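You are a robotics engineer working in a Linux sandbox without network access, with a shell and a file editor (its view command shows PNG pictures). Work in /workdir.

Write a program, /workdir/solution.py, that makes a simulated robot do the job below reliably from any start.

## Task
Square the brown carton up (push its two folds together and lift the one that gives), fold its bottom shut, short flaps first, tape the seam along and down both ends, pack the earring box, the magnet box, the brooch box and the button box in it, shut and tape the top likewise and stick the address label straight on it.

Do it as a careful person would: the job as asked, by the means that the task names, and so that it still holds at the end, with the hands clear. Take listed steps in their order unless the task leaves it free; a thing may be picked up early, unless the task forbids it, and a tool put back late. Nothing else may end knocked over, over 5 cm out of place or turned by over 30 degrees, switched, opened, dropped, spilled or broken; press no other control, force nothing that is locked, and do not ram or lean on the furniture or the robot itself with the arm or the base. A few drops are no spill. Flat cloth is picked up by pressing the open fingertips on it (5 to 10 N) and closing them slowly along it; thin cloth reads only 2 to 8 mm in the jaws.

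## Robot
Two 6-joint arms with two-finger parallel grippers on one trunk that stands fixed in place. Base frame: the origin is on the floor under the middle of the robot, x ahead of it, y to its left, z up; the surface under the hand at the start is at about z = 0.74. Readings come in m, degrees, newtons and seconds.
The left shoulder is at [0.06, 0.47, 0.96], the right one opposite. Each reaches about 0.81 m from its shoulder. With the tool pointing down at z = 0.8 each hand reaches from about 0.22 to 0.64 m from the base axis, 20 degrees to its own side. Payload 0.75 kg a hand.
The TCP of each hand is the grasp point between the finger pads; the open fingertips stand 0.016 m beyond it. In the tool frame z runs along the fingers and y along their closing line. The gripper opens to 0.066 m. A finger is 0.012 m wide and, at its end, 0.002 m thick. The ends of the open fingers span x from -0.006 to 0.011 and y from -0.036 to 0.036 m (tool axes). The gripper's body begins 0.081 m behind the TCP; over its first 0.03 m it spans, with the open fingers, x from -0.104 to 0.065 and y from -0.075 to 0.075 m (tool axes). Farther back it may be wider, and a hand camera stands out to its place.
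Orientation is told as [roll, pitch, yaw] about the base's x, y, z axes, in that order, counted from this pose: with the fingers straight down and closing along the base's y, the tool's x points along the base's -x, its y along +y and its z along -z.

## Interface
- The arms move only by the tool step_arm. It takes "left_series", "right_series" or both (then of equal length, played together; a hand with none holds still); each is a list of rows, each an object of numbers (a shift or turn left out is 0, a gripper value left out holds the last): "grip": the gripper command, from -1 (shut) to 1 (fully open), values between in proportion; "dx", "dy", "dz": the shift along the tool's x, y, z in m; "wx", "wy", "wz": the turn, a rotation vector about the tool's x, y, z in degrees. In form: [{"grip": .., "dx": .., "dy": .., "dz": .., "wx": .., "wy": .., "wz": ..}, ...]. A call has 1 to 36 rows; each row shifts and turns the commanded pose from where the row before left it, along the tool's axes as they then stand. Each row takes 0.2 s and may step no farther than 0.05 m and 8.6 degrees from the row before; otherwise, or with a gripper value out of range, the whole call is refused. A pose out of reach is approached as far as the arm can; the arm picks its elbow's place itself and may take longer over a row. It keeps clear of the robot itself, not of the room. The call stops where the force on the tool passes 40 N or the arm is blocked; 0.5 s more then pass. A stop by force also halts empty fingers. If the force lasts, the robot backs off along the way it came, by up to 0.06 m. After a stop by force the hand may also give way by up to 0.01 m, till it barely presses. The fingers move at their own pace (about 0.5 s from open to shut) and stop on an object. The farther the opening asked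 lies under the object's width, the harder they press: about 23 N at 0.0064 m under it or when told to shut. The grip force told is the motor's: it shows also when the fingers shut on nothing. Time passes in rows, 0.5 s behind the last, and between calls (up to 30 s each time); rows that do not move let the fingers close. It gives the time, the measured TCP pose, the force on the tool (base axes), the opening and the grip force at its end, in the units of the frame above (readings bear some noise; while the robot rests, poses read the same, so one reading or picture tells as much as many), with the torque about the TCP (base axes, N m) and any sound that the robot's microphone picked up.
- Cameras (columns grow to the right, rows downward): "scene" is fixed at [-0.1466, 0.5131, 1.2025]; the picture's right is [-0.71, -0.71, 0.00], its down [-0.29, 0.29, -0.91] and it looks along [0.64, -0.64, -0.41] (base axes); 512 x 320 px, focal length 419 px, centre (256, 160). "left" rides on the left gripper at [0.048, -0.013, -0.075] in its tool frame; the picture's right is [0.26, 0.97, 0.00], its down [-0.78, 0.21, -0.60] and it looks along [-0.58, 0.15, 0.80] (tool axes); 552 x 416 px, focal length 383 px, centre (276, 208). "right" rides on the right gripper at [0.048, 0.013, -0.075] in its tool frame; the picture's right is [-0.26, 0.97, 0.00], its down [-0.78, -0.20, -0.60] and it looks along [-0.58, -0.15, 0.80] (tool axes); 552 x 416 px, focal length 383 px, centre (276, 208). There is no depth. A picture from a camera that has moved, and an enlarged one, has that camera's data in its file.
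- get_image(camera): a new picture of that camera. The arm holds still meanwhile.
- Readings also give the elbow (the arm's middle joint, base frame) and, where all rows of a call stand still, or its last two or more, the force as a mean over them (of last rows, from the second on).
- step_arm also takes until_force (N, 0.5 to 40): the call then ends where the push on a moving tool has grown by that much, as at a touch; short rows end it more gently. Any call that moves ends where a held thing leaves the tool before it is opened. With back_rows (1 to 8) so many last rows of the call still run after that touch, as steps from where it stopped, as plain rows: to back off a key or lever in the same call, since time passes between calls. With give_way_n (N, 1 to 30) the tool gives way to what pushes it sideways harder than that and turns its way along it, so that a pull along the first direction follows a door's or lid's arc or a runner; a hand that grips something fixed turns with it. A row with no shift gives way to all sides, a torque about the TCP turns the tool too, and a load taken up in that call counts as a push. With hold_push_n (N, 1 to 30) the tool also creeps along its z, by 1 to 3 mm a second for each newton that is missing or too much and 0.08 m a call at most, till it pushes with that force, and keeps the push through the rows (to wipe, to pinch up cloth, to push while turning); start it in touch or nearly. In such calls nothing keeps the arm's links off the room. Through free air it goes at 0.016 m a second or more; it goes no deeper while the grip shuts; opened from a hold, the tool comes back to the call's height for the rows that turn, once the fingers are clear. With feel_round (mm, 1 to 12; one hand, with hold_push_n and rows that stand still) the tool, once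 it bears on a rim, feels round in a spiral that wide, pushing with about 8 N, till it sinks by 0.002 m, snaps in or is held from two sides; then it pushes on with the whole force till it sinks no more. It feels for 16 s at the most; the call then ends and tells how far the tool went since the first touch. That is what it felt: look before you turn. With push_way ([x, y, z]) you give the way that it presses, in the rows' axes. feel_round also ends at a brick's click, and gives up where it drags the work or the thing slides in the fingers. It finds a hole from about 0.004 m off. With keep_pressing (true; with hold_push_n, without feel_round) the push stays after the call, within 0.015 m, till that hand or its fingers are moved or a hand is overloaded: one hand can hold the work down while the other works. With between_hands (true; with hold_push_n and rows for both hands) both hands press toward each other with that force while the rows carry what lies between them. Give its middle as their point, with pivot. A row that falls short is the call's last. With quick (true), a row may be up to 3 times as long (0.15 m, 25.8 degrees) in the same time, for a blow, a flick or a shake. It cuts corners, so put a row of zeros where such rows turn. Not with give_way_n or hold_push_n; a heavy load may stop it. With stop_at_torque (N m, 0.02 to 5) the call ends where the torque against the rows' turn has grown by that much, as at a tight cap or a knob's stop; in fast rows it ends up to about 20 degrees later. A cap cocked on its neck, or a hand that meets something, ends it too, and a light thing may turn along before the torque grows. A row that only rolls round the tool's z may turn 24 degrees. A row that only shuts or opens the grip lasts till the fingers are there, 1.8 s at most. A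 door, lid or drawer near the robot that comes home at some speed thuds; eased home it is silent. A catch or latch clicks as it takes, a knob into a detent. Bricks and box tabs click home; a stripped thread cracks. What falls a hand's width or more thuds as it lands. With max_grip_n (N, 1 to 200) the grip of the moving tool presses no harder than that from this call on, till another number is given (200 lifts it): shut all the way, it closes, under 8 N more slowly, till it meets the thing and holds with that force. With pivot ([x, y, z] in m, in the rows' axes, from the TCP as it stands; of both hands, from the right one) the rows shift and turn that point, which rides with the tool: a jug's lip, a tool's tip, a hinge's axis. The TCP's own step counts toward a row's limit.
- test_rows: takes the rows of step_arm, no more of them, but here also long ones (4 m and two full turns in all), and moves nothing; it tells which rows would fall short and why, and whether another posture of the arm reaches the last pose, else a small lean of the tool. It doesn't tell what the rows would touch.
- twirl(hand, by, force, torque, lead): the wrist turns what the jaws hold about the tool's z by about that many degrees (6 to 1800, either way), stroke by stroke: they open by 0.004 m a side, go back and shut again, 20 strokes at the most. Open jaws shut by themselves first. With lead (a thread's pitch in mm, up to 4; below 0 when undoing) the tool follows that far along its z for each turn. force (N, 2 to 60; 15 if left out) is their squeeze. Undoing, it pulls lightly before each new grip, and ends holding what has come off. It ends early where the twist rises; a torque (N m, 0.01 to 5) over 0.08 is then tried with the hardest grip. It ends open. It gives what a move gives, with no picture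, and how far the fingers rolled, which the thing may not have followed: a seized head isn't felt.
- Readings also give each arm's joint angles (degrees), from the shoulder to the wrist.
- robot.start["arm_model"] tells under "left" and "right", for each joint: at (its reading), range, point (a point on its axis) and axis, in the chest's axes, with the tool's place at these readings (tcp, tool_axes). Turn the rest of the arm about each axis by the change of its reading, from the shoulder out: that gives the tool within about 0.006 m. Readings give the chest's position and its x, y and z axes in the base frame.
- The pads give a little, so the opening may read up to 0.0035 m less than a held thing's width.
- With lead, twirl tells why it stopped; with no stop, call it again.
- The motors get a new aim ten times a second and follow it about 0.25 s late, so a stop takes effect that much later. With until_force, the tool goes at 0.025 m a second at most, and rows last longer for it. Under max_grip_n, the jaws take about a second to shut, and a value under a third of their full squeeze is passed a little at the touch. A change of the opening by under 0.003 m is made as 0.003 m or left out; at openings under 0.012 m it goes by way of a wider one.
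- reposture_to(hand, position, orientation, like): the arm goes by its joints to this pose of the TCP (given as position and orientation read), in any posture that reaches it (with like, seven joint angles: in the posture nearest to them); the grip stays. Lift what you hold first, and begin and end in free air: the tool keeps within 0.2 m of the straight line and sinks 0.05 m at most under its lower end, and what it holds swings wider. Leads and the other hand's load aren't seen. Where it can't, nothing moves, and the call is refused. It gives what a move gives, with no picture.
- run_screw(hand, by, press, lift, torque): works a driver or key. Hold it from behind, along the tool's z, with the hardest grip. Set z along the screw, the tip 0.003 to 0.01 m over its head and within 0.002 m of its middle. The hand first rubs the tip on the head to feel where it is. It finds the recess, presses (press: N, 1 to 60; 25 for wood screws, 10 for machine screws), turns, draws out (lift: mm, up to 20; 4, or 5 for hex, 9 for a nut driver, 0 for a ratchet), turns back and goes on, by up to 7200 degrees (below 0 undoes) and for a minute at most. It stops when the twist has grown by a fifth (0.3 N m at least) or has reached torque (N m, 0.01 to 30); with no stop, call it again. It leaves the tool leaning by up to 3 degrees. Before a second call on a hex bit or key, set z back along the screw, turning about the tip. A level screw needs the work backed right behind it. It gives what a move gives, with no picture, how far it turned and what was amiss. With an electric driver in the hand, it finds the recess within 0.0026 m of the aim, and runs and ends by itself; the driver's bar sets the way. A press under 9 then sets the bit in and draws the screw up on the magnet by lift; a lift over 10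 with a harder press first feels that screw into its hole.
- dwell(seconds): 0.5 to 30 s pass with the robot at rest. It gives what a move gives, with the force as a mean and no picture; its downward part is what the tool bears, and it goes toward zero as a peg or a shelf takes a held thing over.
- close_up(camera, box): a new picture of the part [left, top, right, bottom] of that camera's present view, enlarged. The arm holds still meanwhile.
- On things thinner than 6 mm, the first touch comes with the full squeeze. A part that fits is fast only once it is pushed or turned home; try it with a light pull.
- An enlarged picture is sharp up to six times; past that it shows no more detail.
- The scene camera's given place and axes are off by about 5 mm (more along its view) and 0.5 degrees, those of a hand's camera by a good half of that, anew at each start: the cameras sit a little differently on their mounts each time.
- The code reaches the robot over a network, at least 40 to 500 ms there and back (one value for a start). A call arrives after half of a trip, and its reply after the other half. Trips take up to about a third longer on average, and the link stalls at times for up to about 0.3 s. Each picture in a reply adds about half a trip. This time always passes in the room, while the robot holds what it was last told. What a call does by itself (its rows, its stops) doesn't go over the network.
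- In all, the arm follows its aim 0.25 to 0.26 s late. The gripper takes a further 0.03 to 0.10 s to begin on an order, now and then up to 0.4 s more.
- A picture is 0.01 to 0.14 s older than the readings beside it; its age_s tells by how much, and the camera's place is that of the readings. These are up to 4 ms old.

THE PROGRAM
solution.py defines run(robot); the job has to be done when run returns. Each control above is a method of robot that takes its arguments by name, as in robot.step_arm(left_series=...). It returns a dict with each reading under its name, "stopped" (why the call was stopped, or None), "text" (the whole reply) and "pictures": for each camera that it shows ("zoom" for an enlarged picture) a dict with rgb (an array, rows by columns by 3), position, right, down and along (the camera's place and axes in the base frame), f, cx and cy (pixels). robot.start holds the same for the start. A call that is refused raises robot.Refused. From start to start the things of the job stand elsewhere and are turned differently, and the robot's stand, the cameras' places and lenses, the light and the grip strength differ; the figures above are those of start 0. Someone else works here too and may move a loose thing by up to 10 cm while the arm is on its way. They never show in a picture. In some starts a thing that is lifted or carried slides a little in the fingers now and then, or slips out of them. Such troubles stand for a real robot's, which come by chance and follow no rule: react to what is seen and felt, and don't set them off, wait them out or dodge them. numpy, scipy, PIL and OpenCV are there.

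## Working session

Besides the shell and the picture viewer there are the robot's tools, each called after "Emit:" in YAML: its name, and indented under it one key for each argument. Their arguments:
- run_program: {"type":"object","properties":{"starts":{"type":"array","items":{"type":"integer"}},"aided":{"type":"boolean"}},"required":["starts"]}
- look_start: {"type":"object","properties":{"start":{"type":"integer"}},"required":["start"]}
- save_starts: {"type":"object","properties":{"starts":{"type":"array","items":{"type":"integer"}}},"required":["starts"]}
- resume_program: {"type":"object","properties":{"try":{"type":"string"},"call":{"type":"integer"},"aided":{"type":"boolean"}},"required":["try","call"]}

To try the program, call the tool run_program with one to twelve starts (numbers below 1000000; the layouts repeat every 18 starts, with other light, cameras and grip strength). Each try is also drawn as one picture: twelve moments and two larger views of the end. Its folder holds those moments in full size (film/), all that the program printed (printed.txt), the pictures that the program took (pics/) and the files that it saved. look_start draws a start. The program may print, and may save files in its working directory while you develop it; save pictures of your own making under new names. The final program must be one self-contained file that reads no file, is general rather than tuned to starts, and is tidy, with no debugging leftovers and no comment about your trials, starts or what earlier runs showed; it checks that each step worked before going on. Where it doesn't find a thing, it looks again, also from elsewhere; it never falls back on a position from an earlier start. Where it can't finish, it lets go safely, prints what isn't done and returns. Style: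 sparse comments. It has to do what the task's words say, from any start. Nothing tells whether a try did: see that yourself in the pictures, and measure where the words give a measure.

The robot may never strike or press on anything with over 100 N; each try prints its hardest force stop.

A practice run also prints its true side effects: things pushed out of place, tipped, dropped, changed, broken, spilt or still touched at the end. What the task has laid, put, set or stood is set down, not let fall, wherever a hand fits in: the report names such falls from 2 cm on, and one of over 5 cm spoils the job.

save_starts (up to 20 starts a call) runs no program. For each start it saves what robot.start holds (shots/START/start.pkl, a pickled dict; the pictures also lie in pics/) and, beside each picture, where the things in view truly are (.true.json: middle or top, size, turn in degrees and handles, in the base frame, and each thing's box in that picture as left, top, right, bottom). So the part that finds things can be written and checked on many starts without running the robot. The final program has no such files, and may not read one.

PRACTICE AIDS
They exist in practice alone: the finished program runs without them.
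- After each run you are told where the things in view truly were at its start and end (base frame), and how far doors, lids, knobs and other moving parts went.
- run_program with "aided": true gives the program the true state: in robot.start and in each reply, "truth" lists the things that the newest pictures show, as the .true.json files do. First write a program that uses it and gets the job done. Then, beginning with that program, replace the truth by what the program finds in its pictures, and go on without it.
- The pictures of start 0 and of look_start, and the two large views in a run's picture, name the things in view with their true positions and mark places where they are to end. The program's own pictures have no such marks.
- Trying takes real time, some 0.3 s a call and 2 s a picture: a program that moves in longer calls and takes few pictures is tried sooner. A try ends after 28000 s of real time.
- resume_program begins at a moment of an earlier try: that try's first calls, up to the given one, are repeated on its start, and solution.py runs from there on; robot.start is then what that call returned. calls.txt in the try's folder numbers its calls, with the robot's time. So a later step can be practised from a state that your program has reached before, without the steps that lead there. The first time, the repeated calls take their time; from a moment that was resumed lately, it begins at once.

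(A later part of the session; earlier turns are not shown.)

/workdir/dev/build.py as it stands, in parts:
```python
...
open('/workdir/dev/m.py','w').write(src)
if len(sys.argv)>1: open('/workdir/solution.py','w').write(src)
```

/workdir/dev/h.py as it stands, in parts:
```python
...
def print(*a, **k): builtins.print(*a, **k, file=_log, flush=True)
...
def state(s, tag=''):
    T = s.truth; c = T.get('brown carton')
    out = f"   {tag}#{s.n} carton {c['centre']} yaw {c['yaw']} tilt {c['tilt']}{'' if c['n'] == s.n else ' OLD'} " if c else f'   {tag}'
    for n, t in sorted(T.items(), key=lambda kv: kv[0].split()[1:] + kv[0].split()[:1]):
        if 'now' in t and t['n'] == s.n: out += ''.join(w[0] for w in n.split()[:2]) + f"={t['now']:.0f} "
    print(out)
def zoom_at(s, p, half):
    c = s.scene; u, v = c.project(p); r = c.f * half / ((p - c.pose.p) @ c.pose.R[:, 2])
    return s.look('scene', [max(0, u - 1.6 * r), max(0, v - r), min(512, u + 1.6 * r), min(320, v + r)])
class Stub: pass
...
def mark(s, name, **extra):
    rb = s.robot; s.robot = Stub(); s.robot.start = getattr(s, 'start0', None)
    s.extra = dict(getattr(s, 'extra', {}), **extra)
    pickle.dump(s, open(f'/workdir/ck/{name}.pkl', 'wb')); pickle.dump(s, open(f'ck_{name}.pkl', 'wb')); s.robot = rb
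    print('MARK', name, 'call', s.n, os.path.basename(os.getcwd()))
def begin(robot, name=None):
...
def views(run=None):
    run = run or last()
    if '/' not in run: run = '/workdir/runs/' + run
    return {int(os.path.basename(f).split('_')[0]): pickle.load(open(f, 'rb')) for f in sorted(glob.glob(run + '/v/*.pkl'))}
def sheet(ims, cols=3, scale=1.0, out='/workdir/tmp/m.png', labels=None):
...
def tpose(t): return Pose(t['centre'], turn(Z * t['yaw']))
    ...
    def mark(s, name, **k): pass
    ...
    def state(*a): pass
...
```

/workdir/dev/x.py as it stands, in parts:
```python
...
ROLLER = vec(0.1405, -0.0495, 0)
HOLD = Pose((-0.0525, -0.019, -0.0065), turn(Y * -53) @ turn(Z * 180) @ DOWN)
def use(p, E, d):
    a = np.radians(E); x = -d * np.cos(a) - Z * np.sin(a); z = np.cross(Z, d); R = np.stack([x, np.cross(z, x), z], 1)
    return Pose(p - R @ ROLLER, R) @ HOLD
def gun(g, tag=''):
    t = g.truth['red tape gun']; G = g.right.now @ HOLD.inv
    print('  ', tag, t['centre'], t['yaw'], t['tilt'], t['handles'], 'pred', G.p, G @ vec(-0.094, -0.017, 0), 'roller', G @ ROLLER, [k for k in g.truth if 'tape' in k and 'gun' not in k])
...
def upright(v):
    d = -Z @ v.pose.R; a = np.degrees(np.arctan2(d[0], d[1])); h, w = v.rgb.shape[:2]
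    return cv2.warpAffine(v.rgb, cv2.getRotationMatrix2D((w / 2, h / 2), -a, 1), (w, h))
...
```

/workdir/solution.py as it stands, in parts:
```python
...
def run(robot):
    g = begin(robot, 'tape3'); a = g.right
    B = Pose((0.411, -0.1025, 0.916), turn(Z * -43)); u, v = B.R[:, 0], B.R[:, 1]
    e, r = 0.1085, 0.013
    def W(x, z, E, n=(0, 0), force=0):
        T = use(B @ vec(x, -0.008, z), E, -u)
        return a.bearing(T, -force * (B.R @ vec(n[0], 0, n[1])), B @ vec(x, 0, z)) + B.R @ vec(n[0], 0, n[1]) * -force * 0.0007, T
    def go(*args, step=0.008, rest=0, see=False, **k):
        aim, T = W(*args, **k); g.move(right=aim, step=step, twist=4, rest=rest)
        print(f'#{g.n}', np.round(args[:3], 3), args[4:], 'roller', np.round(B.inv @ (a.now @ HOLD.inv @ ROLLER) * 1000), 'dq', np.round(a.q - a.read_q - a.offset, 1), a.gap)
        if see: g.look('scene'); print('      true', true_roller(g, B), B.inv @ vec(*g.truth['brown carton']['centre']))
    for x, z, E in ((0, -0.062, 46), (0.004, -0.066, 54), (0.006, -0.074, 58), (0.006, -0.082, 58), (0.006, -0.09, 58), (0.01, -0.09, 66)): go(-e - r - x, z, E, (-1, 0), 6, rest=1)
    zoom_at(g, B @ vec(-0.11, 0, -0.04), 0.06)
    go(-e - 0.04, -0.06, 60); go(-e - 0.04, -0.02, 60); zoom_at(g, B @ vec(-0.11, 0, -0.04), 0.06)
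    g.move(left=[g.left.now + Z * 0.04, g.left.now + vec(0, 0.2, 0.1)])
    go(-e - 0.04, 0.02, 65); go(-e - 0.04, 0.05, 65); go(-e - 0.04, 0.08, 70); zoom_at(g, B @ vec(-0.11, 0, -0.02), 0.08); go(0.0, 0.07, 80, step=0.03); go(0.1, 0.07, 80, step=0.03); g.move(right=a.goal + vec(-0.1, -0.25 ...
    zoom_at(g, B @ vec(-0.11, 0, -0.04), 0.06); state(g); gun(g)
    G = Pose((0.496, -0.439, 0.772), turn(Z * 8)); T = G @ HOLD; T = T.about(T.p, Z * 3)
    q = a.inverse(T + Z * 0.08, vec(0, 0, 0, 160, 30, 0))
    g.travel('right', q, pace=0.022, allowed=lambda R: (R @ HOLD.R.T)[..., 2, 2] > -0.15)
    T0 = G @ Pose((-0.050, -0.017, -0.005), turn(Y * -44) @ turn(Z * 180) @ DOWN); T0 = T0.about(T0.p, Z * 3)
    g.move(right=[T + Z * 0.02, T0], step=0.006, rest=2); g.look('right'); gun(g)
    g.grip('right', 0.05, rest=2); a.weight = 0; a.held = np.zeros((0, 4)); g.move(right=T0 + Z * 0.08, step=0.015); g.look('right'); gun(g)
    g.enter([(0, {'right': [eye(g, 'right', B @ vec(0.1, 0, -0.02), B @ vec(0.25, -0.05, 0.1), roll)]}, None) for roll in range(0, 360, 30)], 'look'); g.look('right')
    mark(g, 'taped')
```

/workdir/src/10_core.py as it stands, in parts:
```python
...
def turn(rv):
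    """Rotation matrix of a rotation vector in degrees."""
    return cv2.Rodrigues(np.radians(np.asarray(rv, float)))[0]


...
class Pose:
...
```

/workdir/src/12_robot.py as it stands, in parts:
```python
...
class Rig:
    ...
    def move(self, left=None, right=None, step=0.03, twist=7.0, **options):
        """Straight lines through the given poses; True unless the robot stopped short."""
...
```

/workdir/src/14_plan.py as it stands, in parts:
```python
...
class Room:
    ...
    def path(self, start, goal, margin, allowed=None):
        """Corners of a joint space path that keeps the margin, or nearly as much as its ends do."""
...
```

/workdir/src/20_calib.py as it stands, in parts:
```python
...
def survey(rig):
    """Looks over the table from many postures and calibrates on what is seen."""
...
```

View /workdir/tmp/m.png

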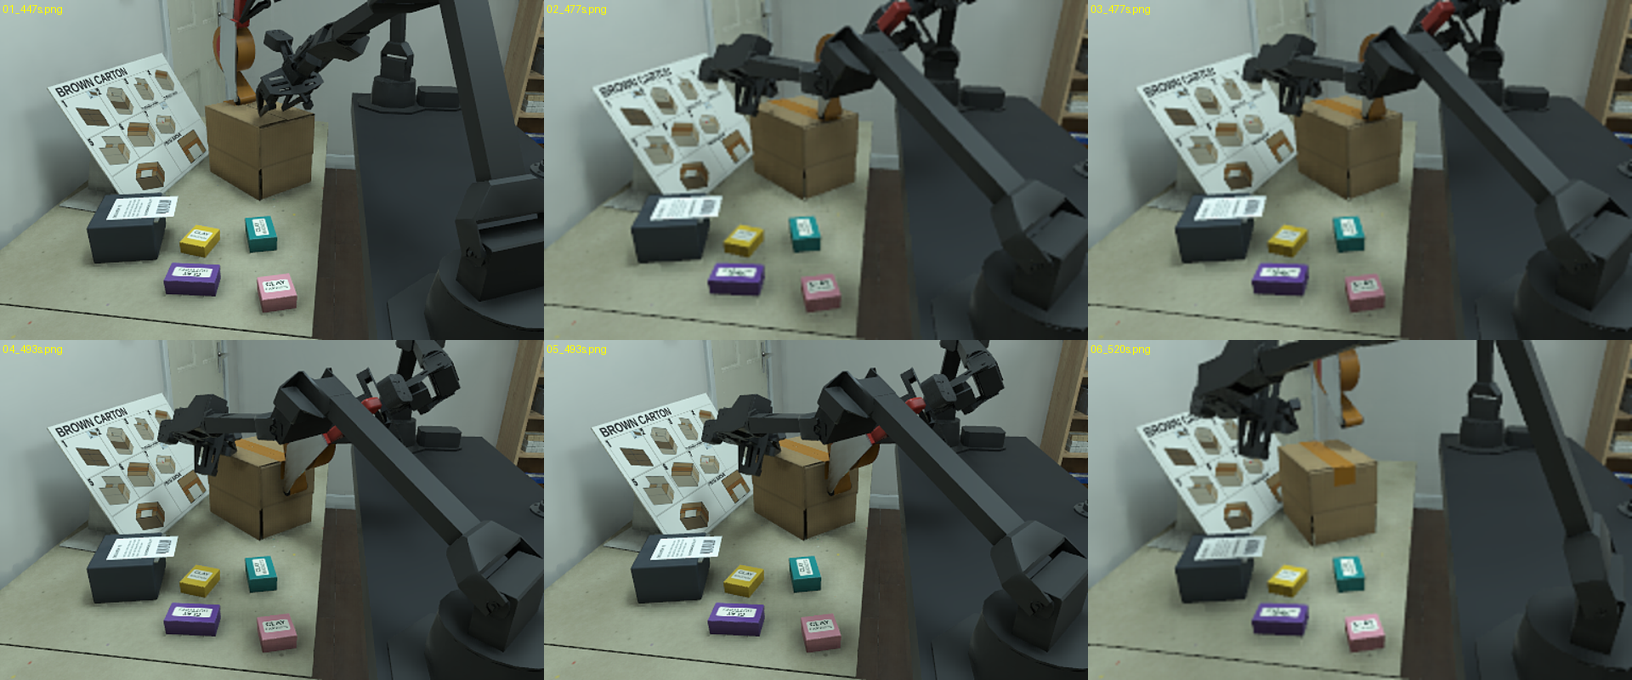

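```bash
cd /workdir && python3 - <<'EOF'
s=open('solution.py').read()
i=s.index('    for x, z, E in ((0, -0.062'); j=s.index('    G = Pose((0.496')
s=s[:i]+'''    go(-e - r - 0.012, -0.06, 40)
    for k in range(1, 11):
        g.move(right=use(B @ vec(-e - r - 0.012 - 0.005 * k, -0.008 - 0.011 * k, -0.06), min(40 + 5 * k, 70), -u), step=0.008, twist=4)
        print(k, np.round(B.inv @ (a.now @ HOLD.inv @ ROLLER) * 1000), 'dq', np.round(a.q - a.read_q - a.offset, 1), g.reading['text'].count('heard'))
        if k in (3, 6): zoom_at(g, B @ vec(-0.11, 0, -0.04), 0.08); state(g)
        if 'snap' in g.reading['text']: break
    zoom_at(g, B @ vec(-0.11, 0, -0.04), 0.08); state(g)
    g.move(left=g.left.now + Z * 0.04, rest=2); g.move(left=g.left.goal + vec(0, 0.2, 0.1))
    g.move(right=a.goal + Z * 0.13); go(0.1, 0.07, 80, step=0.03); g.move(right=a.goal + vec(-0.1, -0.25, 0))
    zoom_at(g, B @ vec(-0.11, 0, -0.04), 0.06); state(g); gun(g)
'''+s[j:]
open('solution.py','w').write(s)
EOF
dev/dry 1 30 | cut -c1-150
```

```text
#243 [-0.134 -0.06  40.   ] () roller [-133.   -8.  -60.] dq [ 0. -0. -0. -0.  0. -0.] 0.0218
1 [-138.  -19.  -60.] dq [ 0. -0. -0. -0.  0. -0.] 0
2 [-143.  -30.  -60.] dq [ 0. -0. -0. -0.  0. -0.] 0
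3 [-148.  -41.  -60.] dq [ 0. -0. -0. -0.  0. -0.] 0
4 [-154.  -52.  -60.] dq [ 0. -0. -0. -0.  0. -0.] 0
5 [-158.  -63.  -60.] dq [ 0. -0. -0. -0.  0. -0.] 0
6 [-163.  -74.  -60.] dq [ 0. -0. -0. -0. -0. -0.] 0
7 [-168.  -85.  -60.] dq [ 0. -0. -0. -0.  0. -0.] 0
8 [-173.  -96.  -60.] dq [ 0.  0. -0. -0.  0. -0.] 0
9 [-178. -107.  -60.] dq [ 0.  0. -0. -0.  0. -0.] 0
10 [-184. -118.  -60.] dq [ 0.  0. -0. -0.  0. -0.] 0
#260 [ 0.1   0.07 80.  ] () roller [100.  -8.  70.] dq [ 0. -0. -0.  0.  0.  0.] 0.0218
    [0.265, 0.028, 0.981] -46.0 88 [[0.207, 0.087, 1.028]] pred [ 0.3965 -0.4432  1.133 ] [ 0.3723 -0.4206  1.2226] roller [ 0.3787 -0.4266  0.986 ] [
    [0.265, 0.028, 0.981] -46.0 88 [[0.207, 0.087, 1.028]] pred [ 0.4971 -0.4341  0.7652] [ 0.4092 -0.4685  0.7799] roller [ 0.6428 -0.4562  0.7432] [
    [0.265, 0.028, 0.981] -46.0 88 [[0.207, 0.087, 1.028]] pred [ 0.4971 -0.4341  0.8452] [ 0.4092 -0.4685  0.8599] roller [ 0.6428 -0.4562  0.8232] [
dry ok
```

Emit:
resume_program:
  try: "049_start1"
  call: 242
  aided: true

```text
start 1: the program ran to its end; ended at 548 s after 27 calls; force stops 0; side effects: order back bottom is still touched; picture: runs/051_start1/film.png
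truly, at the start (base frame, m): brown carton middle [0.426, -0.021, 0.742], turned -97.0 degrees; earring box middle [0.309, 0.33, 0.753], turned -161.0 degrees; brown carton inside top [0.384, -0.016, 0.818], turned -97.0 degrees; magnet box middle [0.36, 0.175, 0.755], turned -72.0 degrees; brooch box middle [0.467, 0.209, 0.752], turned 169.0 degrees; button box middle [0.445, 0.319, 0.754], turned 4.0 degrees; address label middle [0.567, 0.21, 0.815], turned -76.0 degrees; brown carton front bottom flap middle [0.34, -0.011, 0.742], turned to 0.0 degrees (shut 90.0, open 0.0); brown carton left bottom flap middle [0.348, 0.018, 0.748], turned to 0.0 degrees (shut 90.0, open 0.0); brown carton back bottom flap middle [0.323, -0.16, 0.751], turned to 0.0 degrees (shut 90.0, open 0.0); brown carton left wall middle [0.43, 0.009, 0.748], turned to 2.0 degrees (shut 90.0, open 0.0); brown carton back wall middle [0.409, -0.17, 0.751], turned to 178.0 degrees (shut 90.0, open 0.0); brown carton left top flap middle [0.511, -0.001, 0.748], turned to 0.0 degrees (shut 90.0, open 0.0); brown carton front top flap middle [0.512, -0.031, 0.742], turned to 0.0 degrees (shut 90.0, open 0.0); brown carton back top flap middle [0.495, -0.18, 0.751], turned to 0.0 degrees (shut 90.0, open 0.0); carton leaflet middle [0.684, -0.096, 0.873], turned -101.0 degrees
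truly, at the end (base frame, m): brown carton middle [0.357, 0.042, 1.0], turned -40.0 degrees; earring box middle [0.309, 0.33, 0.753], turned -161.0 degrees; magnet box middle [0.36, 0.175, 0.755], turned -72.0 degrees; brooch box middle [0.467, 0.209, 0.752], turned 169.0 degrees; button box middle [0.445, 0.319, 0.754], turned 4.0 degrees; address label middle [0.567, 0.21, 0.815], turned -76.0 degrees; brown carton back bottom flap middle [0.437, 0.122, 1.053], turned to 90.3 degrees (shut 90.0, open 0.0); brown carton back wall middle [0.462, 0.155, 1.008], turned to 92.6 degrees (shut 90.0, open 0.0); brown carton front bottom flap middle [0.382, 0.068, 1.05], turned to 90.0 degrees (shut 90.0, open 0.0); brown carton left bottom flap middle [0.356, 0.139, 1.046], turned to 97.1 degrees (shut 90.0, open 0.0); brown carton right wall middle [0.491, 0.029, 0.999], turned to 87.4 degrees (shut 90.0, open 0.0); brown carton back top flap middle [0.462, 0.161, 0.922], turned to -0.1 degrees (shut 90.0, open 0.0); brown carton left wall middle [0.328, 0.168, 1.008], turned to 87.4 degrees (shut 90.0, open 0.0); brown carton right top flap middle [0.491, 0.035, 0.917], turned to -0.0 degrees (shut 90.0, open 0.0); brown carton left top flap middle [0.329, 0.173, 0.926], turned to 1.3 degrees (shut 90.0, open 0.0); brown carton front top flap middle [0.358, 0.049, 0.913], turned to 1.1 degrees (shut 90.0, open 0.0)
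truly, parts that move: brown carton front bottom flap turns from 90 (shut) to 0 (open) degrees: 0 at the start, 0 to 90.1 on the way, 90 at the end; brown carton left bottom flap turns from 90 (shut) to 0 (open) degrees: 0 at the start, 0 to 97.2 on the way, 97.1 at the end; brown carton back bottom flap turns from 90 (shut) to 0 (open) degrees: 0 at the start, 0 to 90.4 on the way, 90.3 at the end; brown carton left wall turns from 90 (shut) to 0 (open) degrees: 2 at the start, 2 to 87.4 on the way, 87.4 at the end; brown carton back wall turns from 90 (shut) to 0 (open) degrees: 178 at the start, 92.6 to 178 on the way, 92.6 at the end; brown carton left top flap turns from 90 (shut) to 0 (open) degrees: 0 at the start, 0 to 1.3 on the way, 1.3 at the end; brown carton front top flap turns from 90 (shut) to 0 (open) degrees: 0 at the start, 0 to 1.1 on the way, 1.1 at the end; brown carton back top flap turns from 90 (shut) to 0 (open) degrees: 0 at the start, -1.2 to 0 on the way, -0.1 at the end
```

```bash
cd /workdir && cat runs/051_start1/log.txt | cut -c1-160; python3 - <<'EOF'
import sys; sys.path.insert(0,'/workdir/dev')
from x import *
fs=sorted(glob.glob('/workdir/runs/051_start1/film/*'))
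V=views(); ks=sorted(V); W=views('049_start1')
sheet([V[k] for k in ks[:3]]+[cv2.imread(fs[-1])[...,::-1].copy(), upright(W[232]), upright(V[ks[-1]])],3,0.85)
EOF
```

```text
#243 [-0.134 -0.06  40.   ] () roller [-133.   -9.  -56.] dq [-0.1  0.6 -0.4  0.1 -0.1 -0. ] 0.0218
1 [-138.  -20.  -66.] dq [-0.2 -0.9 -0.1  0.4 -0.1 -0.1] 0
2 [-144.  -31.  -65.] dq [-0.2 -1.1  0.5  0.2 -0.4  0.1] 0
3 [-148.  -41.  -64.] dq [-0.2 -0.8  0.1  0.4 -0.   0. ] 0
   #247 carton [0.357, -0.157, 0.864] yaw -42.0 tilt 90 OLD bb=90 fb=90 lb=97 bt=-1 lt=1 bw=93 lw=87 rw=87 
4 [-154.  -53.  -64.] dq [-0.2 -0.6 -0.   0.2 -0.  -0. ] 0
5 [-161.  -63.  -64.] dq [-0.2 -0.9  0.7 -0.1 -0.4 -0. ] 0
6 [-165.  -73.  -62.] dq [-0.1 -0.7  0.4 -0.   0.   0.2] 0
   #251 carton [0.357, -0.159, 0.864] yaw -42.0 tilt 90 bb=90 fb=90 lb=97 bt=-1 lt=1 bw=93 lw=87 rw=87 
7 [-171.  -85.  -63.] dq [-0.1 -0.9  0.7 -0.2 -0.3  0.1] 0
   TEXT 253 ['heard: snap']
8 [-175.  -96.  -62.] dq [-0.1 -0.5  0.3 -0.1  0.   0. ] 1
   #254 carton [0.357, -0.159, 0.864] yaw -42.0 tilt 90 bb=90 fb=90 lb=97 bt=-1 lt=1 bw=93 lw=87 rw=87 
#258 [ 0.1   0.07 80.  ] () roller [101.  -8.  73.] dq [-0.1  0.7 -0.6  0.2  0.5  0. ] 0.0218
   #260 carton [0.358, 0.041, 0.997] yaw -40.0 tilt 87 bb=90 fb=90 lb=97 bt=-0 lt=1 bw=93 lw=87 rw=87 
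    [0.402, -0.433, 1.136] -49.0 89 [[0.38, -0.411, 1.226]] pred [ 0.3994 -0.4425  1.1372] [ 0.3749 -0.4194  1.2266] roller [ 0.3819 -0.4268  0.9901] []
    [0.503, -0.433, 0.774] 11.0 3 [[0.415, -0.469, 0.778]] pred [ 0.5014 -0.4358  0.7729] [ 0.4133 -0.4705  0.7858] roller [ 0.6476 -0.4575  0.7539] []
    [0.502, -0.437, 0.769] 11.0 0 [[0.413, -0.473, 0.769]] pred [ 0.4972 -0.4344  0.8463] [ 0.4095 -0.4689  0.8613] roller [ 0.6428 -0.4563  0.8237] []
MARK taped call 269 051_start1
```

View /workdir/tmp/m.png

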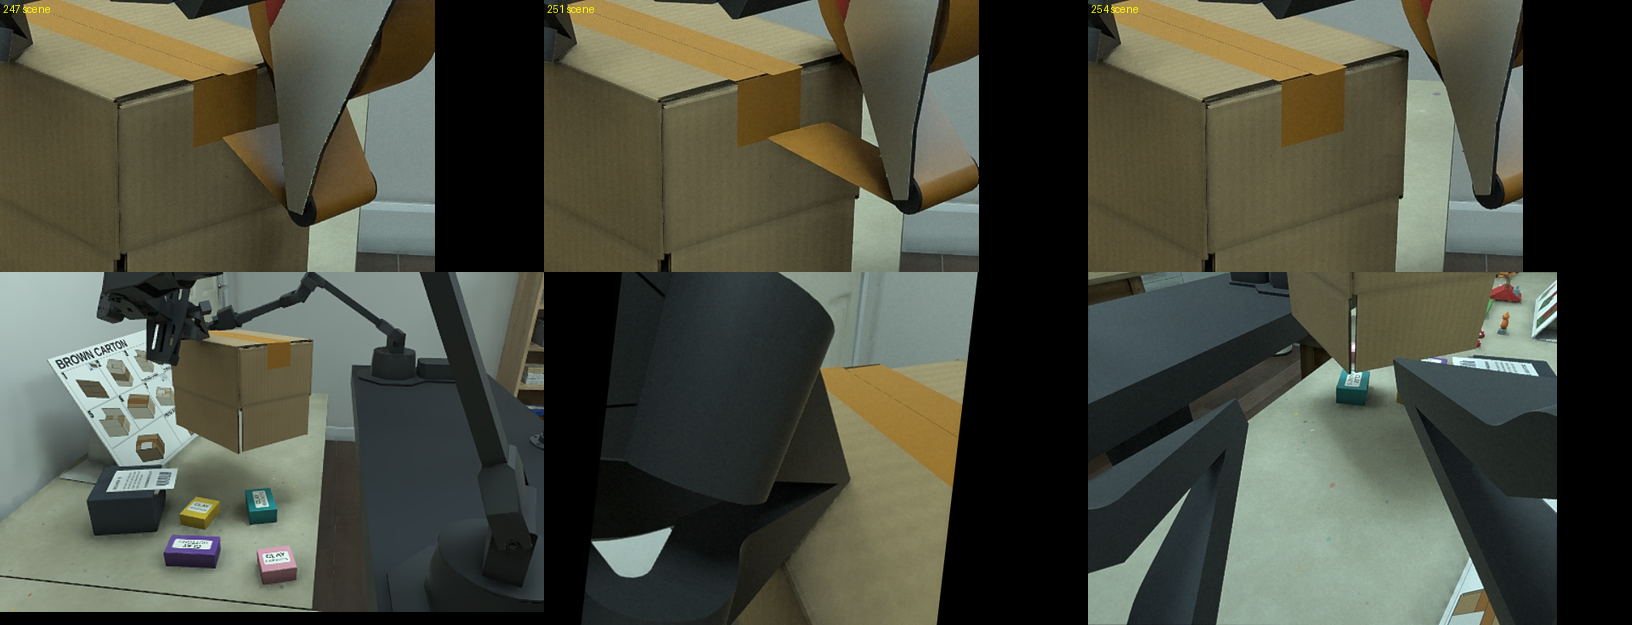

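```bash
cd /workdir && cat > tmp/a.py <<'EOF'
import sys; sys.path.insert(0,'/workdir/dev')
from x import *
B = Pose((0.411, -0.1025, 0.916), turn(Z * -43))
for n in ('tape2','tape3','taped'):
    g=begin(None,n); a=g.left; T=B.inv@a.now
    print(n, np.round(T@np.array([[0.003,0,0.016],[0.003,0.002,0.016],[0.003,-0.002,0.016]])*1000,1).tolist(), np.round(T.R,2).tolist(), a.gap, a.force, g.reading['left_finger_force'])
print(g.reading['text'][:900])
W=views('049_start1'); v=W[232]; sheet([cv2.convertScaleAbs(upright(v),alpha=2.2)],1,1.6)
EOF
python3 tmp/a.py
```

```text
tape2 [[19.5, 48.0, 2.1], [19.0, 48.9, 0.3], [19.9, 47.2, 3.8]] [[-0.88, -0.24, 0.4], [-0.47, 0.42, -0.78], [0.01, -0.87, -0.49]] 0.0 [ 6.7 -1.4 23.2] 22.7
tape3 [[19.8, 47.3, 1.9], [19.3, 48.1, 0.2], [20.2, 46.5, 3.7]] [[-0.88, -0.23, 0.41], [-0.47, 0.42, -0.78], [0.01, -0.88, -0.48]] 0.0 [-3.6  4.7 20.4] 22.0
taped [[-117.1, 195.4, 142.7], [-117.6, 196.2, 141.0], [-116.7, 194.5, 144.5]] [[-0.88, -0.23, 0.41], [-0.47, 0.42, -0.78], [0.01, -0.88, -0.48]] 0.0 [ 4.1 -1.4 -1.7] 22.3
clock: 547.4
left_position: [0.4704, 0.1412, 1.0749]
left_orientation: [-65.0, 2.9, -13.3]
left_force: [4.1, -1.4, -1.7]
left_mean force: [4.17, -1.63, -1.7]
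left_torque: [0.02, -0.05, 0.04]
left_finger_gap: 0.0
left_finger_force: 22.3
left_joint angles: [18.6, 25.9, 0.0, 72.6, 65.7, 82.9, -2.9]
left_elbow: [0.2352, 0.411, 1.2041]
right_position: [0.5332, -0.247, 0.9758]
right_orientation: [98.7, 75.6, 33.2]
right_force: [-12.1, -1.8, 2.2]
right_mean force: [-15.02, -1.02, 3.14]
right_torque: [-0.08, -0.02, -0.19]
right_finger_gap: 0.0495
right_finger_force: 0.1
right_joint angles: [4.3, 55.4, 0.0, 56.8, 84.1, 109.8, 52.9]
right_elbow: [0.3402, -0.449, 1.0808]
right joints allow a turn about the tool's z of: [120.0, -220.0]
chest position: [-0.0, -0.0, 0.9599]
chest axes: [[1.0, 0.0, 0.0], [0.0, 1.0, 0.0], [0.0, 0.0, 1.0]]
```

View /workdir/tmp/m.png

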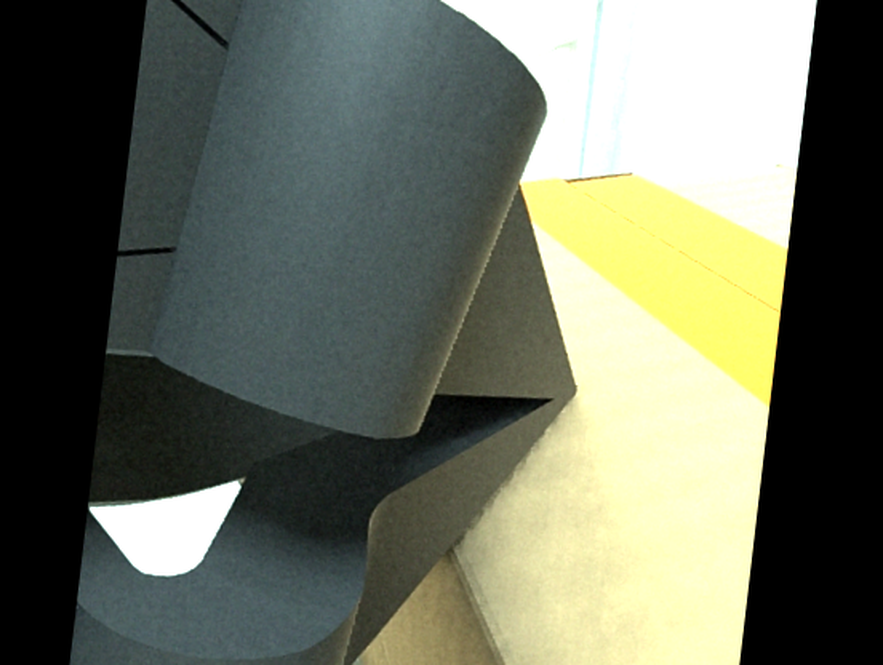

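```bash
cd /workdir && cp runs/050_start1/ck_taped.pkl ck/taped.pkl
cat > tmp/lay.py <<'EOF'
import sys; sys.path.insert(0,'/workdir/dev')
from h import *
ims=[]
for n in range(18):
    T={}
    for c in ('scene','left','right'):
        j=json.load(open(f'/workdir/shots/{n}/pics/000_{c}.true.json'))
        for t in (j if isinstance(j,list) else j.get('things',j)): T[t['name']]=t
    im=np.full((150,390,3),255,np.uint8); k=300
    P=lambda p: np.round(np.c_[(0.6-np.array(p)[:,1])*k,(0.72-np.array(p)[:,0])*k]).astype(np.int32)
    def R(t,lo,hi,col,th=1): cv2.polylines(im,[P(tpose(t)@np.array([[lo[0],lo[1],0],[hi[0],lo[1],0],[hi[0],hi[1],0],[lo[0],hi[1],0]]))],True,col,th)
    for y in np.arange(-0.6,0.61,0.1): cv2.polylines(im,[P([[0.2,y],[0.72,y]])],False,(150,150,255) if abs(y)<0.01 else (225,225,225))
    for x in np.arange(0.3,0.71,0.1): cv2.polylines(im,[P([[x,-0.7],[x,0.6]])],False,(225,225,225))
    for name,t in T.items():
        if name in BOXES: s=np.array(BOXES[name])/2; R(t,-s,s,(200,0,200))
        if name=='brown carton': R(t,(-0.105,-0.124),(0.255,0.124),(160,90,0))
        if name=='address label': R(t,(-0.038,-0.057),(0.038,0.057),(0,0,0)); R(t,(-0.06,-0.033),(0.06,0.085),(90,90,90))
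        if name=='red tape gun': R(t,(-0.153,-0.062),(0.153,0.062),(255,0,0))
        if name=='carton leaflet': R(t,(-0.21,-0.1),(0.21,-0.09),(0,120,0))
    cv2.putText(im,str(n),(2,12),0,0.45,(0,0,0)); cv2.rectangle(im,(0,0),(389,149),(0,0,0)); ims.append(im)
sheet(ims,4,1.0)
print([k for k in T])
EOF
python3 tmp/lay.py
```

```text
['brown carton', 'earring box', 'brown carton inside', 'magnet box', 'brooch box', 'button box', 'address label', 'brown carton left wall', 'brown carton left bottom flap', 'brown carton front bottom flap', 'brown carton back wall', 'brown carton back bottom flap', 'brown carton left top flap', 'brown carton front top flap', 'brown carton back top flap', 'carton leaflet']
```

View /workdir/tmp/m.png

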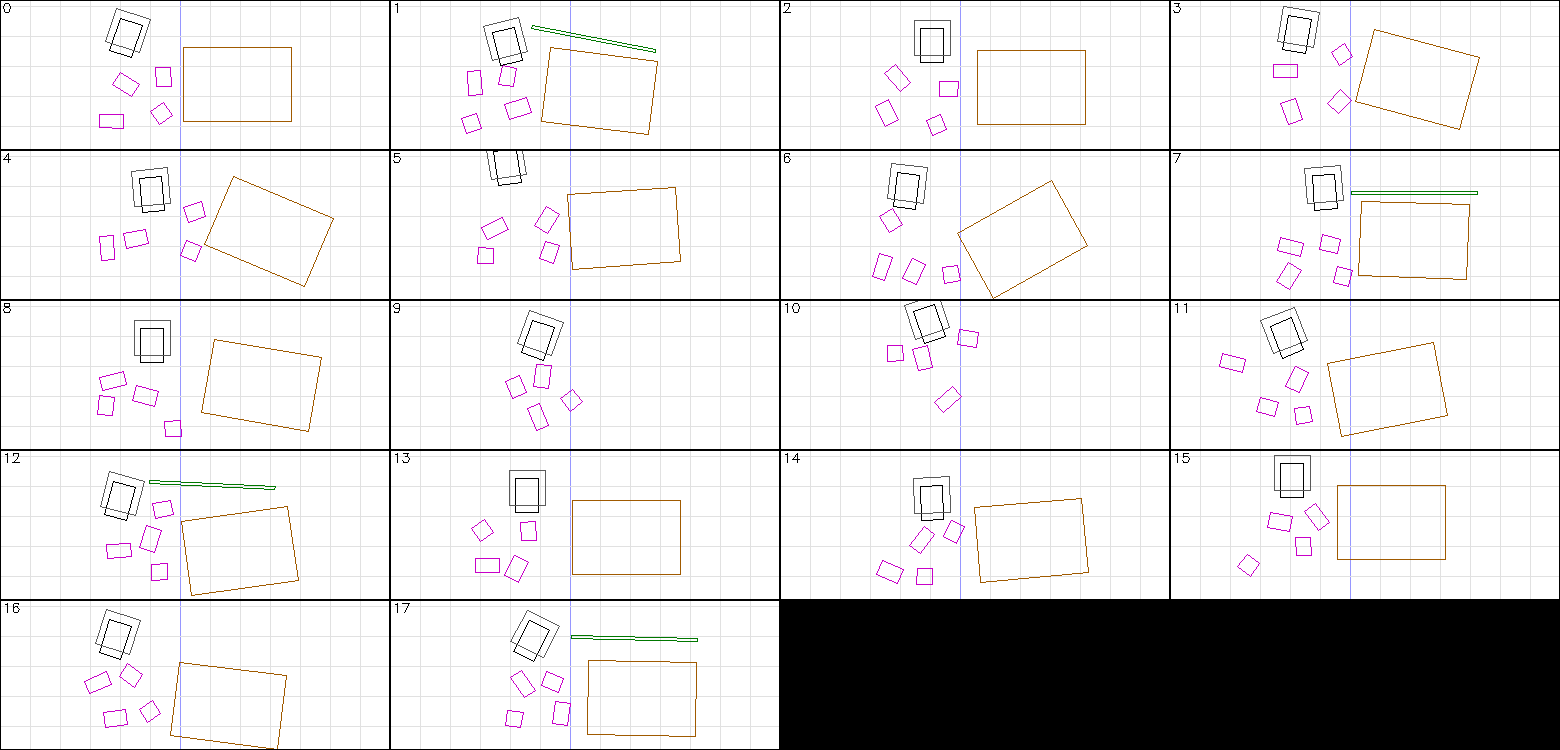

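```bash
cd /workdir && for r in 013 014 015 016; do echo "=== $r"; tail -n +5 runs/${r}_start1/solution.py | cut -c1-210; grep -a "carton" runs/${r}_start1/log.txt | cut -c1-110 | tail -8; done
```

```text
=== 013
    C = Pose((0.426, -0.021, TABLE + 0.0025), turn(Z * -97)); u, v = C.R[:, 0], C.R[:, 1]
    t = np.radians(44); RL = axes(turn(Z * 8) @ u * np.sin(t) - Z * np.cos(t), turn(Z * 8) @ v)
    if RL[2, 0] > 0: RL = axes(RL[:, 2], -RL[:, 1])
    tipL = vec(0.009, 0, 0.016)
    def L(p): return Pose(p - RL @ tipL, RL)
    t = np.radians(20); RR = axes(-u * np.sin(t) - Z * np.cos(t), -u)
    tipR = vec(0.003, -0.034, 0.016)
    def Rr(p): return Pose(p - RR @ tipR, RR)
    V = -0.02
    def rep():
        print(f'#{g.n} tips', np.round(C.inv @ (g.left.now @ tipL) * 1000, 1), np.round(C.inv @ (g.right.now @ tipR) * 1000, 1), 'F', g.left.force, g.right.force, g.right.gap)
    g.move(left=L(C @ vec(-0.125, V, 0.12)), right=Rr(C @ vec(0.275, V, 0.12)), grip=dict(left=-1, right=1))
    g.move(left=L(C @ vec(-0.125, V, 0.02)), right=Rr(C @ vec(0.275, V, 0.02)), rest=1); rep()
    g.move(left=L(C @ vec(-0.118, V, -0.002)), right=Rr(C @ vec(0.265, V, 0.0)), rest=1); rep()
    mark(g, 'sq0')
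    for x in (0.25, 0.24, 0.232):
        g.move(right=Rr(C @ vec(x, V, 0.0)), step=0.005, rest=1); rep()
    zoom_at(g, C @ vec(0.07, 0, 0.05), 0.16); state(g)
    g.look('right')
    for a in (4, 8, 15, 25, 40, 55):
        r = np.radians(a); rad = 0.15 - 0.012 + 0.006 * a / 55
        g.move(right=Rr(C @ vec(0.092 + rad * np.cos(r), V, rad * np.sin(r))), step=0.01, rest=1); rep()
        zoom_at(g, C @ vec(0.07, 0, 0.05), 0.16); state(g)
    g.look('right')
    mark(g, 'sq1')
   #38 carton [0.432, -0.009, 0.742] yaw -97.0 tilt 0 bb=0 fb=0 lb=0 bt=0 ft=0 lt=0 bw=178 lw=2 
   #41 carton [0.433, -0.008, 0.742] yaw -98.0 tilt 0 bb=0 fb=0 lb=0 bt=0 ft=0 lt=0 bw=178 lw=2 
   #43 carton [0.433, -0.007, 0.745] yaw -98.0 tilt 2 bb=0 fb=0 lb=0 bt=0 ft=0 lt=0 bw=178 lw=2 
   #45 carton [0.434, -0.006, 0.749] yaw -98.0 tilt 4 bb=0 fb=0 lb=0 bt=0 ft=0 lt=0 bw=178 lw=2 
   #47 carton [0.435, -0.005, 0.756] yaw -98.0 tilt 8 bb=0 fb=0 lb=0 bt=0 ft=0 lt=0 bw=178 lw=2 
   #49 carton [0.44, 0.001, 0.766] yaw -97.0 tilt 14 bb=0 fb=0 lb=0 bt=0 ft=0 lt=0 bw=178 lw=2 
   #51 carton [0.436, 0.001, 0.792] yaw -96.0 tilt 29 bb=0 fb=0 lb=0 bt=0 ft=0 lt=0 bw=178 lw=2 
=== 014
    a0 = Pose(g.start0[hand + '_position'], rpy(*g.start0[hand + '_orientation']))
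    M = a0.inv @ v0.pose @ a.mount
    z = unit(at - eye); R = axes(z, -upv)
    return Pose(eye, R) @ M.inv
def shot(g, hand, p, half):
    v = g.look(hand); c = v.project(p); r = v.f * half / norm(p - v.pose.p)
    return g.look(hand, [max(0, c[0] - 1.33 * r), max(0, c[1] - r), min(552, c[0] + 1.33 * r), min(416, c[1] + r)])
def run(robot):
    g = begin(robot, 'cal1')
    C = Pose((0.426, -0.021, TABLE + 0.0025), turn(Z * -97)); u, v = C.R[:, 0], C.R[:, 1]
    t = np.radians(25); RR = axes(-u * np.sin(t) - Z * np.cos(t), -v)
    if RR[2, 0] > 0: RR = axes(RR[:, 2], v)
    RR = axes(-Z, v)
    if RR[:, 0] @ u < 0: RR = axes(-Z, -v)
    g.move(right=Pose(C @ vec(0.27, -0.048, 0.1), RR)); g.move(right=Pose(C @ vec(0.27, -0.048, 0.03), RR), rest=2); show(g, 'right')
    shot(g, 'right', C @ vec(0.255, -0.046, 0.006), 0.018)
    RL = axes(-Z, v)
    if RL[:, 0] @ u > 0: RL = axes(-Z, -v)
    g.move(left=Pose(C @ vec(-0.12, -0.048, 0.1), RL)); g.move(left=Pose(C @ vec(-0.12, -0.048, 0.03), RL), rest=2); show(g, 'left')
    shot(g, 'left', C @ vec(-0.105, -0.046, 0.003), 0.018)
    g.move(left=Pose(C @ vec(-0.12, -0.048, 0.2), RL), right=Pose(C @ vec(0.27, -0.048, 0.2), RR))
    R = axes(-Z, -u)
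    g.move(right=Pose(C @ vec(0.075, -0.135, 0.15), R)); g.move(right=Pose(C @ vec(0.075, -0.135, 0.035), R), rest=2); show(g, 'right')
    shot(g, 'right', C @ vec(0.075, -0.122, 0.005), 0.035)
    g.move(right=Pose(C @ vec(0.25, -0.135, 0.035), R), rest=2); show(g, 'right')
    shot(g, 'right', C @ vec(0.25, -0.122, 0.005), 0.02)
=== 015
    c = vec(0.426, -0.021, 0); yaw = -97
    for name, tl, gl, tr, gr in (('A', 10, 1, 10, 1), ('B', 10, 1, 12, -1), ('C', 22, -1, 22, -1)):
        C = Pose((c[0], c[1], TABLE + 0.0025), turn(Z * yaw)); u, v = C.R[:, 0], C.R[:, 1]
        t = np.radians(tl); RL = axes(u * np.sin(t) - Z * np.cos(t), -u)
        tipL = vec(0.003, 0.034 if gl > 0 else 0, 0.016)
        def L(p): return Pose(p - RL @ tipL, RL)
        t = np.radians(tr); RR = axes(-u * np.sin(t) - Z * np.cos(t), -u)
        tipR = vec(0.003, -0.034 if gr > 0 else 0, 0.016)
        def Rr(p): return Pose(p - RR @ tipR, RR)
        V = -0.01
        def rep():
            print(f'{name} #{g.n} tips', np.round(C.inv @ (g.left.now @ tipL) * 1000, 1), np.round(C.inv @ (g.right.now @ tipR) * 1000, 1), 'F', g.left.force, g.right.force)
        g.move(left=L(C @ vec(-0.125, V, 0.06)), right=Rr(C @ vec(0.275, V, 0.06)), grip=dict(left=gl, right=gr))
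        g.move(left=L(C @ vec(-0.12, V, 0.02)), right=Rr(C @ vec(0.27, V, 0.02)), rest=1)
        g.move(left=L(C @ vec(-0.112, V, -0.002)), right=Rr(C @ vec(0.262, V, -0.001)), rest=1); rep()
        for x in (0.0, 0.008, 0.014):
            g.move(left=L(C @ vec(-0.106 + x, V, -0.002)), right=Rr(C @ vec(0.256 - x, V, -0.001)), step=0.005, rest=1); rep()
        zoom_at(g, C @ vec(0.07, 0, 0.05), 0.16); state(g)
        for z in (0.012, 0.03):
            g.move(right=Rr(C @ vec(0.256 - x - z * 0.15, V, z)), step=0.005, rest=3); rep()
            zoom_at(g, C @ vec(0.07, 0, 0.05), 0.16); state(g)
        if g.truth['left wall']['now'] > 4: return mark(g, 'sq1')
        g.move(right=Rr(C @ vec(0.256 - x, V, 0.002)), step=0.005)
        g.move(left=L(C @ vec(-0.12, V, 0.004)), right=Rr(C @ vec(0.27, V, 0.004)), step=0.005)
        zoom_at(g, C @ vec(0.07, 0, 0.05), 0.16); state(g)
        c, yaw = g.truth['brown carton']['centre'], g.truth['brown carton']['yaw']
   #52 carton [0.434, -0.016, 0.742] yaw -98.0 tilt 0 bb=0 fb=0 lb=0 bt=0 ft=0 lt=-0 bw=178 lw=2 
   #54 carton [0.435, -0.016, 0.742] yaw -98.0 tilt 0 bb=0 fb=0 lb=0 bt=0 ft=0 lt=-0 bw=178 lw=2 
   #56 carton [0.436, -0.015, 0.746] yaw -99.0 tilt 2 bb=0 fb=0 lb=0 bt=0 ft=0 lt=-0 bw=178 lw=2 
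   #59 carton [0.435, -0.014, 0.742] yaw -98.0 tilt 0 bb=0 fb=0 lb=0 bt=0 ft=0 lt=-0 bw=178 lw=2 
   #66 carton [0.441, -0.011, 0.742] yaw -97.0 tilt 0 bb=0 fb=0 lb=0 bt=0 ft=0 lt=-0 bw=178 lw=2 
   #68 carton [0.443, -0.006, 0.744] yaw -98.0 tilt 1 bb=0 fb=0 lb=0 bt=0 ft=0 lt=-0 bw=178 lw=2 
   #70 carton [0.444, -0.004, 0.749] yaw -98.0 tilt 4 bb=0 fb=0 lb=0 bt=0 ft=0 lt=-0 bw=178 lw=2 
   #73 carton [0.441, -0.008, 0.742] yaw -98.0 tilt 0 bb=0 fb=0 lb=0 bt=0 ft=0 lt=-0 bw=178 lw=2 
=== 016
    C = Pose((0.426, -0.021, TABLE + 0.003), turn(Z * -97)); u, v = C.R[:, 0], C.R[:, 1]
    t = np.radians(22); RL = axes(v * np.sin(t) - Z * np.cos(t), v)
    tipL = vec(0.003, -0.034, 0.016)
    def L(p): return Pose(p - RL @ tipL, RL)
    t = np.radians(42); RR = axes(-u * np.sin(t) - Z * np.cos(t), -u)
    tipR = vec(0.003, -0.034, 0.016)
    def Rr(p): return Pose(p - RR @ tipR, RR)
    V = -0.02; U = -0.01
    def rep():
        print(f'#{g.n} tips', np.round(C.inv @ (g.left.now @ tipL) * 1000, 1), np.round(C.inv @ (g.right.now @ tipR) * 1000, 1), 'F', g.left.force, g.right.force)
    g.move(left=L(C @ vec(U, -0.135, 0.12)), right=Rr(C @ vec(0.275, V, 0.12)), grip=dict(left=1, right=1))
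    g.move(left=L(C @ vec(U, -0.135, 0.02)), right=Rr(C @ vec(0.275, V, 0.02)), rest=1); rep()
    g.move(left=L(C @ vec(U, -0.132, 0.006)), right=Rr(C @ vec(0.265, V, 0.0)), rest=1); rep(); g.look('left')
    g.move(left=L(C @ vec(U, -0.114, 0.006)), step=0.005, rest=1); rep(); g.look('left'); state(g)
    g.move(left=L(C @ vec(U, -0.112, -0.004)), step=0.005, rest=1); rep(); g.look('left'); state(g)
    mark(g, 'sq0')
    g.move(right=Rr(C @ vec(0.245, V, 0.0)), step=0.005, rest=1); rep()
    for a in (4, 8, 14):
        r = np.radians(a); rad = 0.15 - 0.008
        g.move(right=Rr(C @ vec(0.103 + rad * np.cos(r), V, rad * np.sin(r))), step=0.01, rest=1); rep()
        g.look('left'); zoom_at(g, C @ vec(0.07, 0, 0.05), 0.16); state(g)
    mark(g, 'sq1')
    g.move(right=Rr(C @ vec(0.28, V, 0.03)), step=0.01, rest=1); g.look('left'); state(g)
   #37 carton [0.434, -0.025, 0.742] yaw -99.0 tilt 0 bb=0 fb=0 lb=0 bt=0 ft=0 lt=0 bw=178 lw=2 
   #39 carton [0.437, -0.028, 0.742] yaw -98.0 tilt 0 bb=0 fb=-0 lb=0 bt=0 ft=0 lt=0 bw=178 lw=2 
   #43 carton [0.439, -0.027, 0.742] yaw -98.0 tilt 0 bb=0 fb=-0 lb=0 rb=-0 bt=0 ft=0 lt=0 bw=173 lw=7 
   #46 carton [0.439, -0.027, 0.742] yaw -98.0 tilt 0 bb=0 fb=-0 lb=0 rb=-0 bt=0 ft=0 lt=0 bw=169 lw=11 
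   #49 carton [0.44, -0.028, 0.744] yaw -98.0 tilt 1 bb=0 fb=0 lb=1 rb=-0 bt=0 ft=0 lt=0 bw=167 lw=13 
   #51 carton [0.44, -0.028, 0.742] yaw -98.0 tilt 0 bb=0 fb=-0 lb=0 rb=-0 bt=0 ft=0 lt=0 bw=178 lw=2 
```

```bash
cd /workdir && cat runs/045_start1/solution.py; cat > solution.py <<'EOF'
import sys; sys.path.insert(0, '/workdir/dev')
from h import *
def run(robot):
    g = begin(robot)
    views, found = survey(g)
    n = os.path.basename(os.getcwd()).split('start')[1]
    print(len(found[0]), found[1], g.left.offset, g.right.offset)
    mark(g, 'cal_' + n, views=views, marks=found[0])
EOF
```

```text
import sys; sys.path.insert(0, '/workdir/dev')
from x import *
def run(robot):
    g = begin(robot)
    for hand, arm in g.arms.items():
        g.reposture(hand, arm.inverse(Pose((0.33, 0.2 * arm.side, 1.07), DOWN), vec(0, 0, 90, 0, 90, 0)))
    V = []
    for left, right in zip(SURVEY['left'], SURVEY['right']):
        g.swing(left=vec(*left), right=vec(*right), rest=2)
        V += [g.look(h) for h in HANDS]
    V.append(g.look('scene'))
    mark(g, 'raw_' + os.path.basename(os.getcwd()).split('start')[1], views=V)
```

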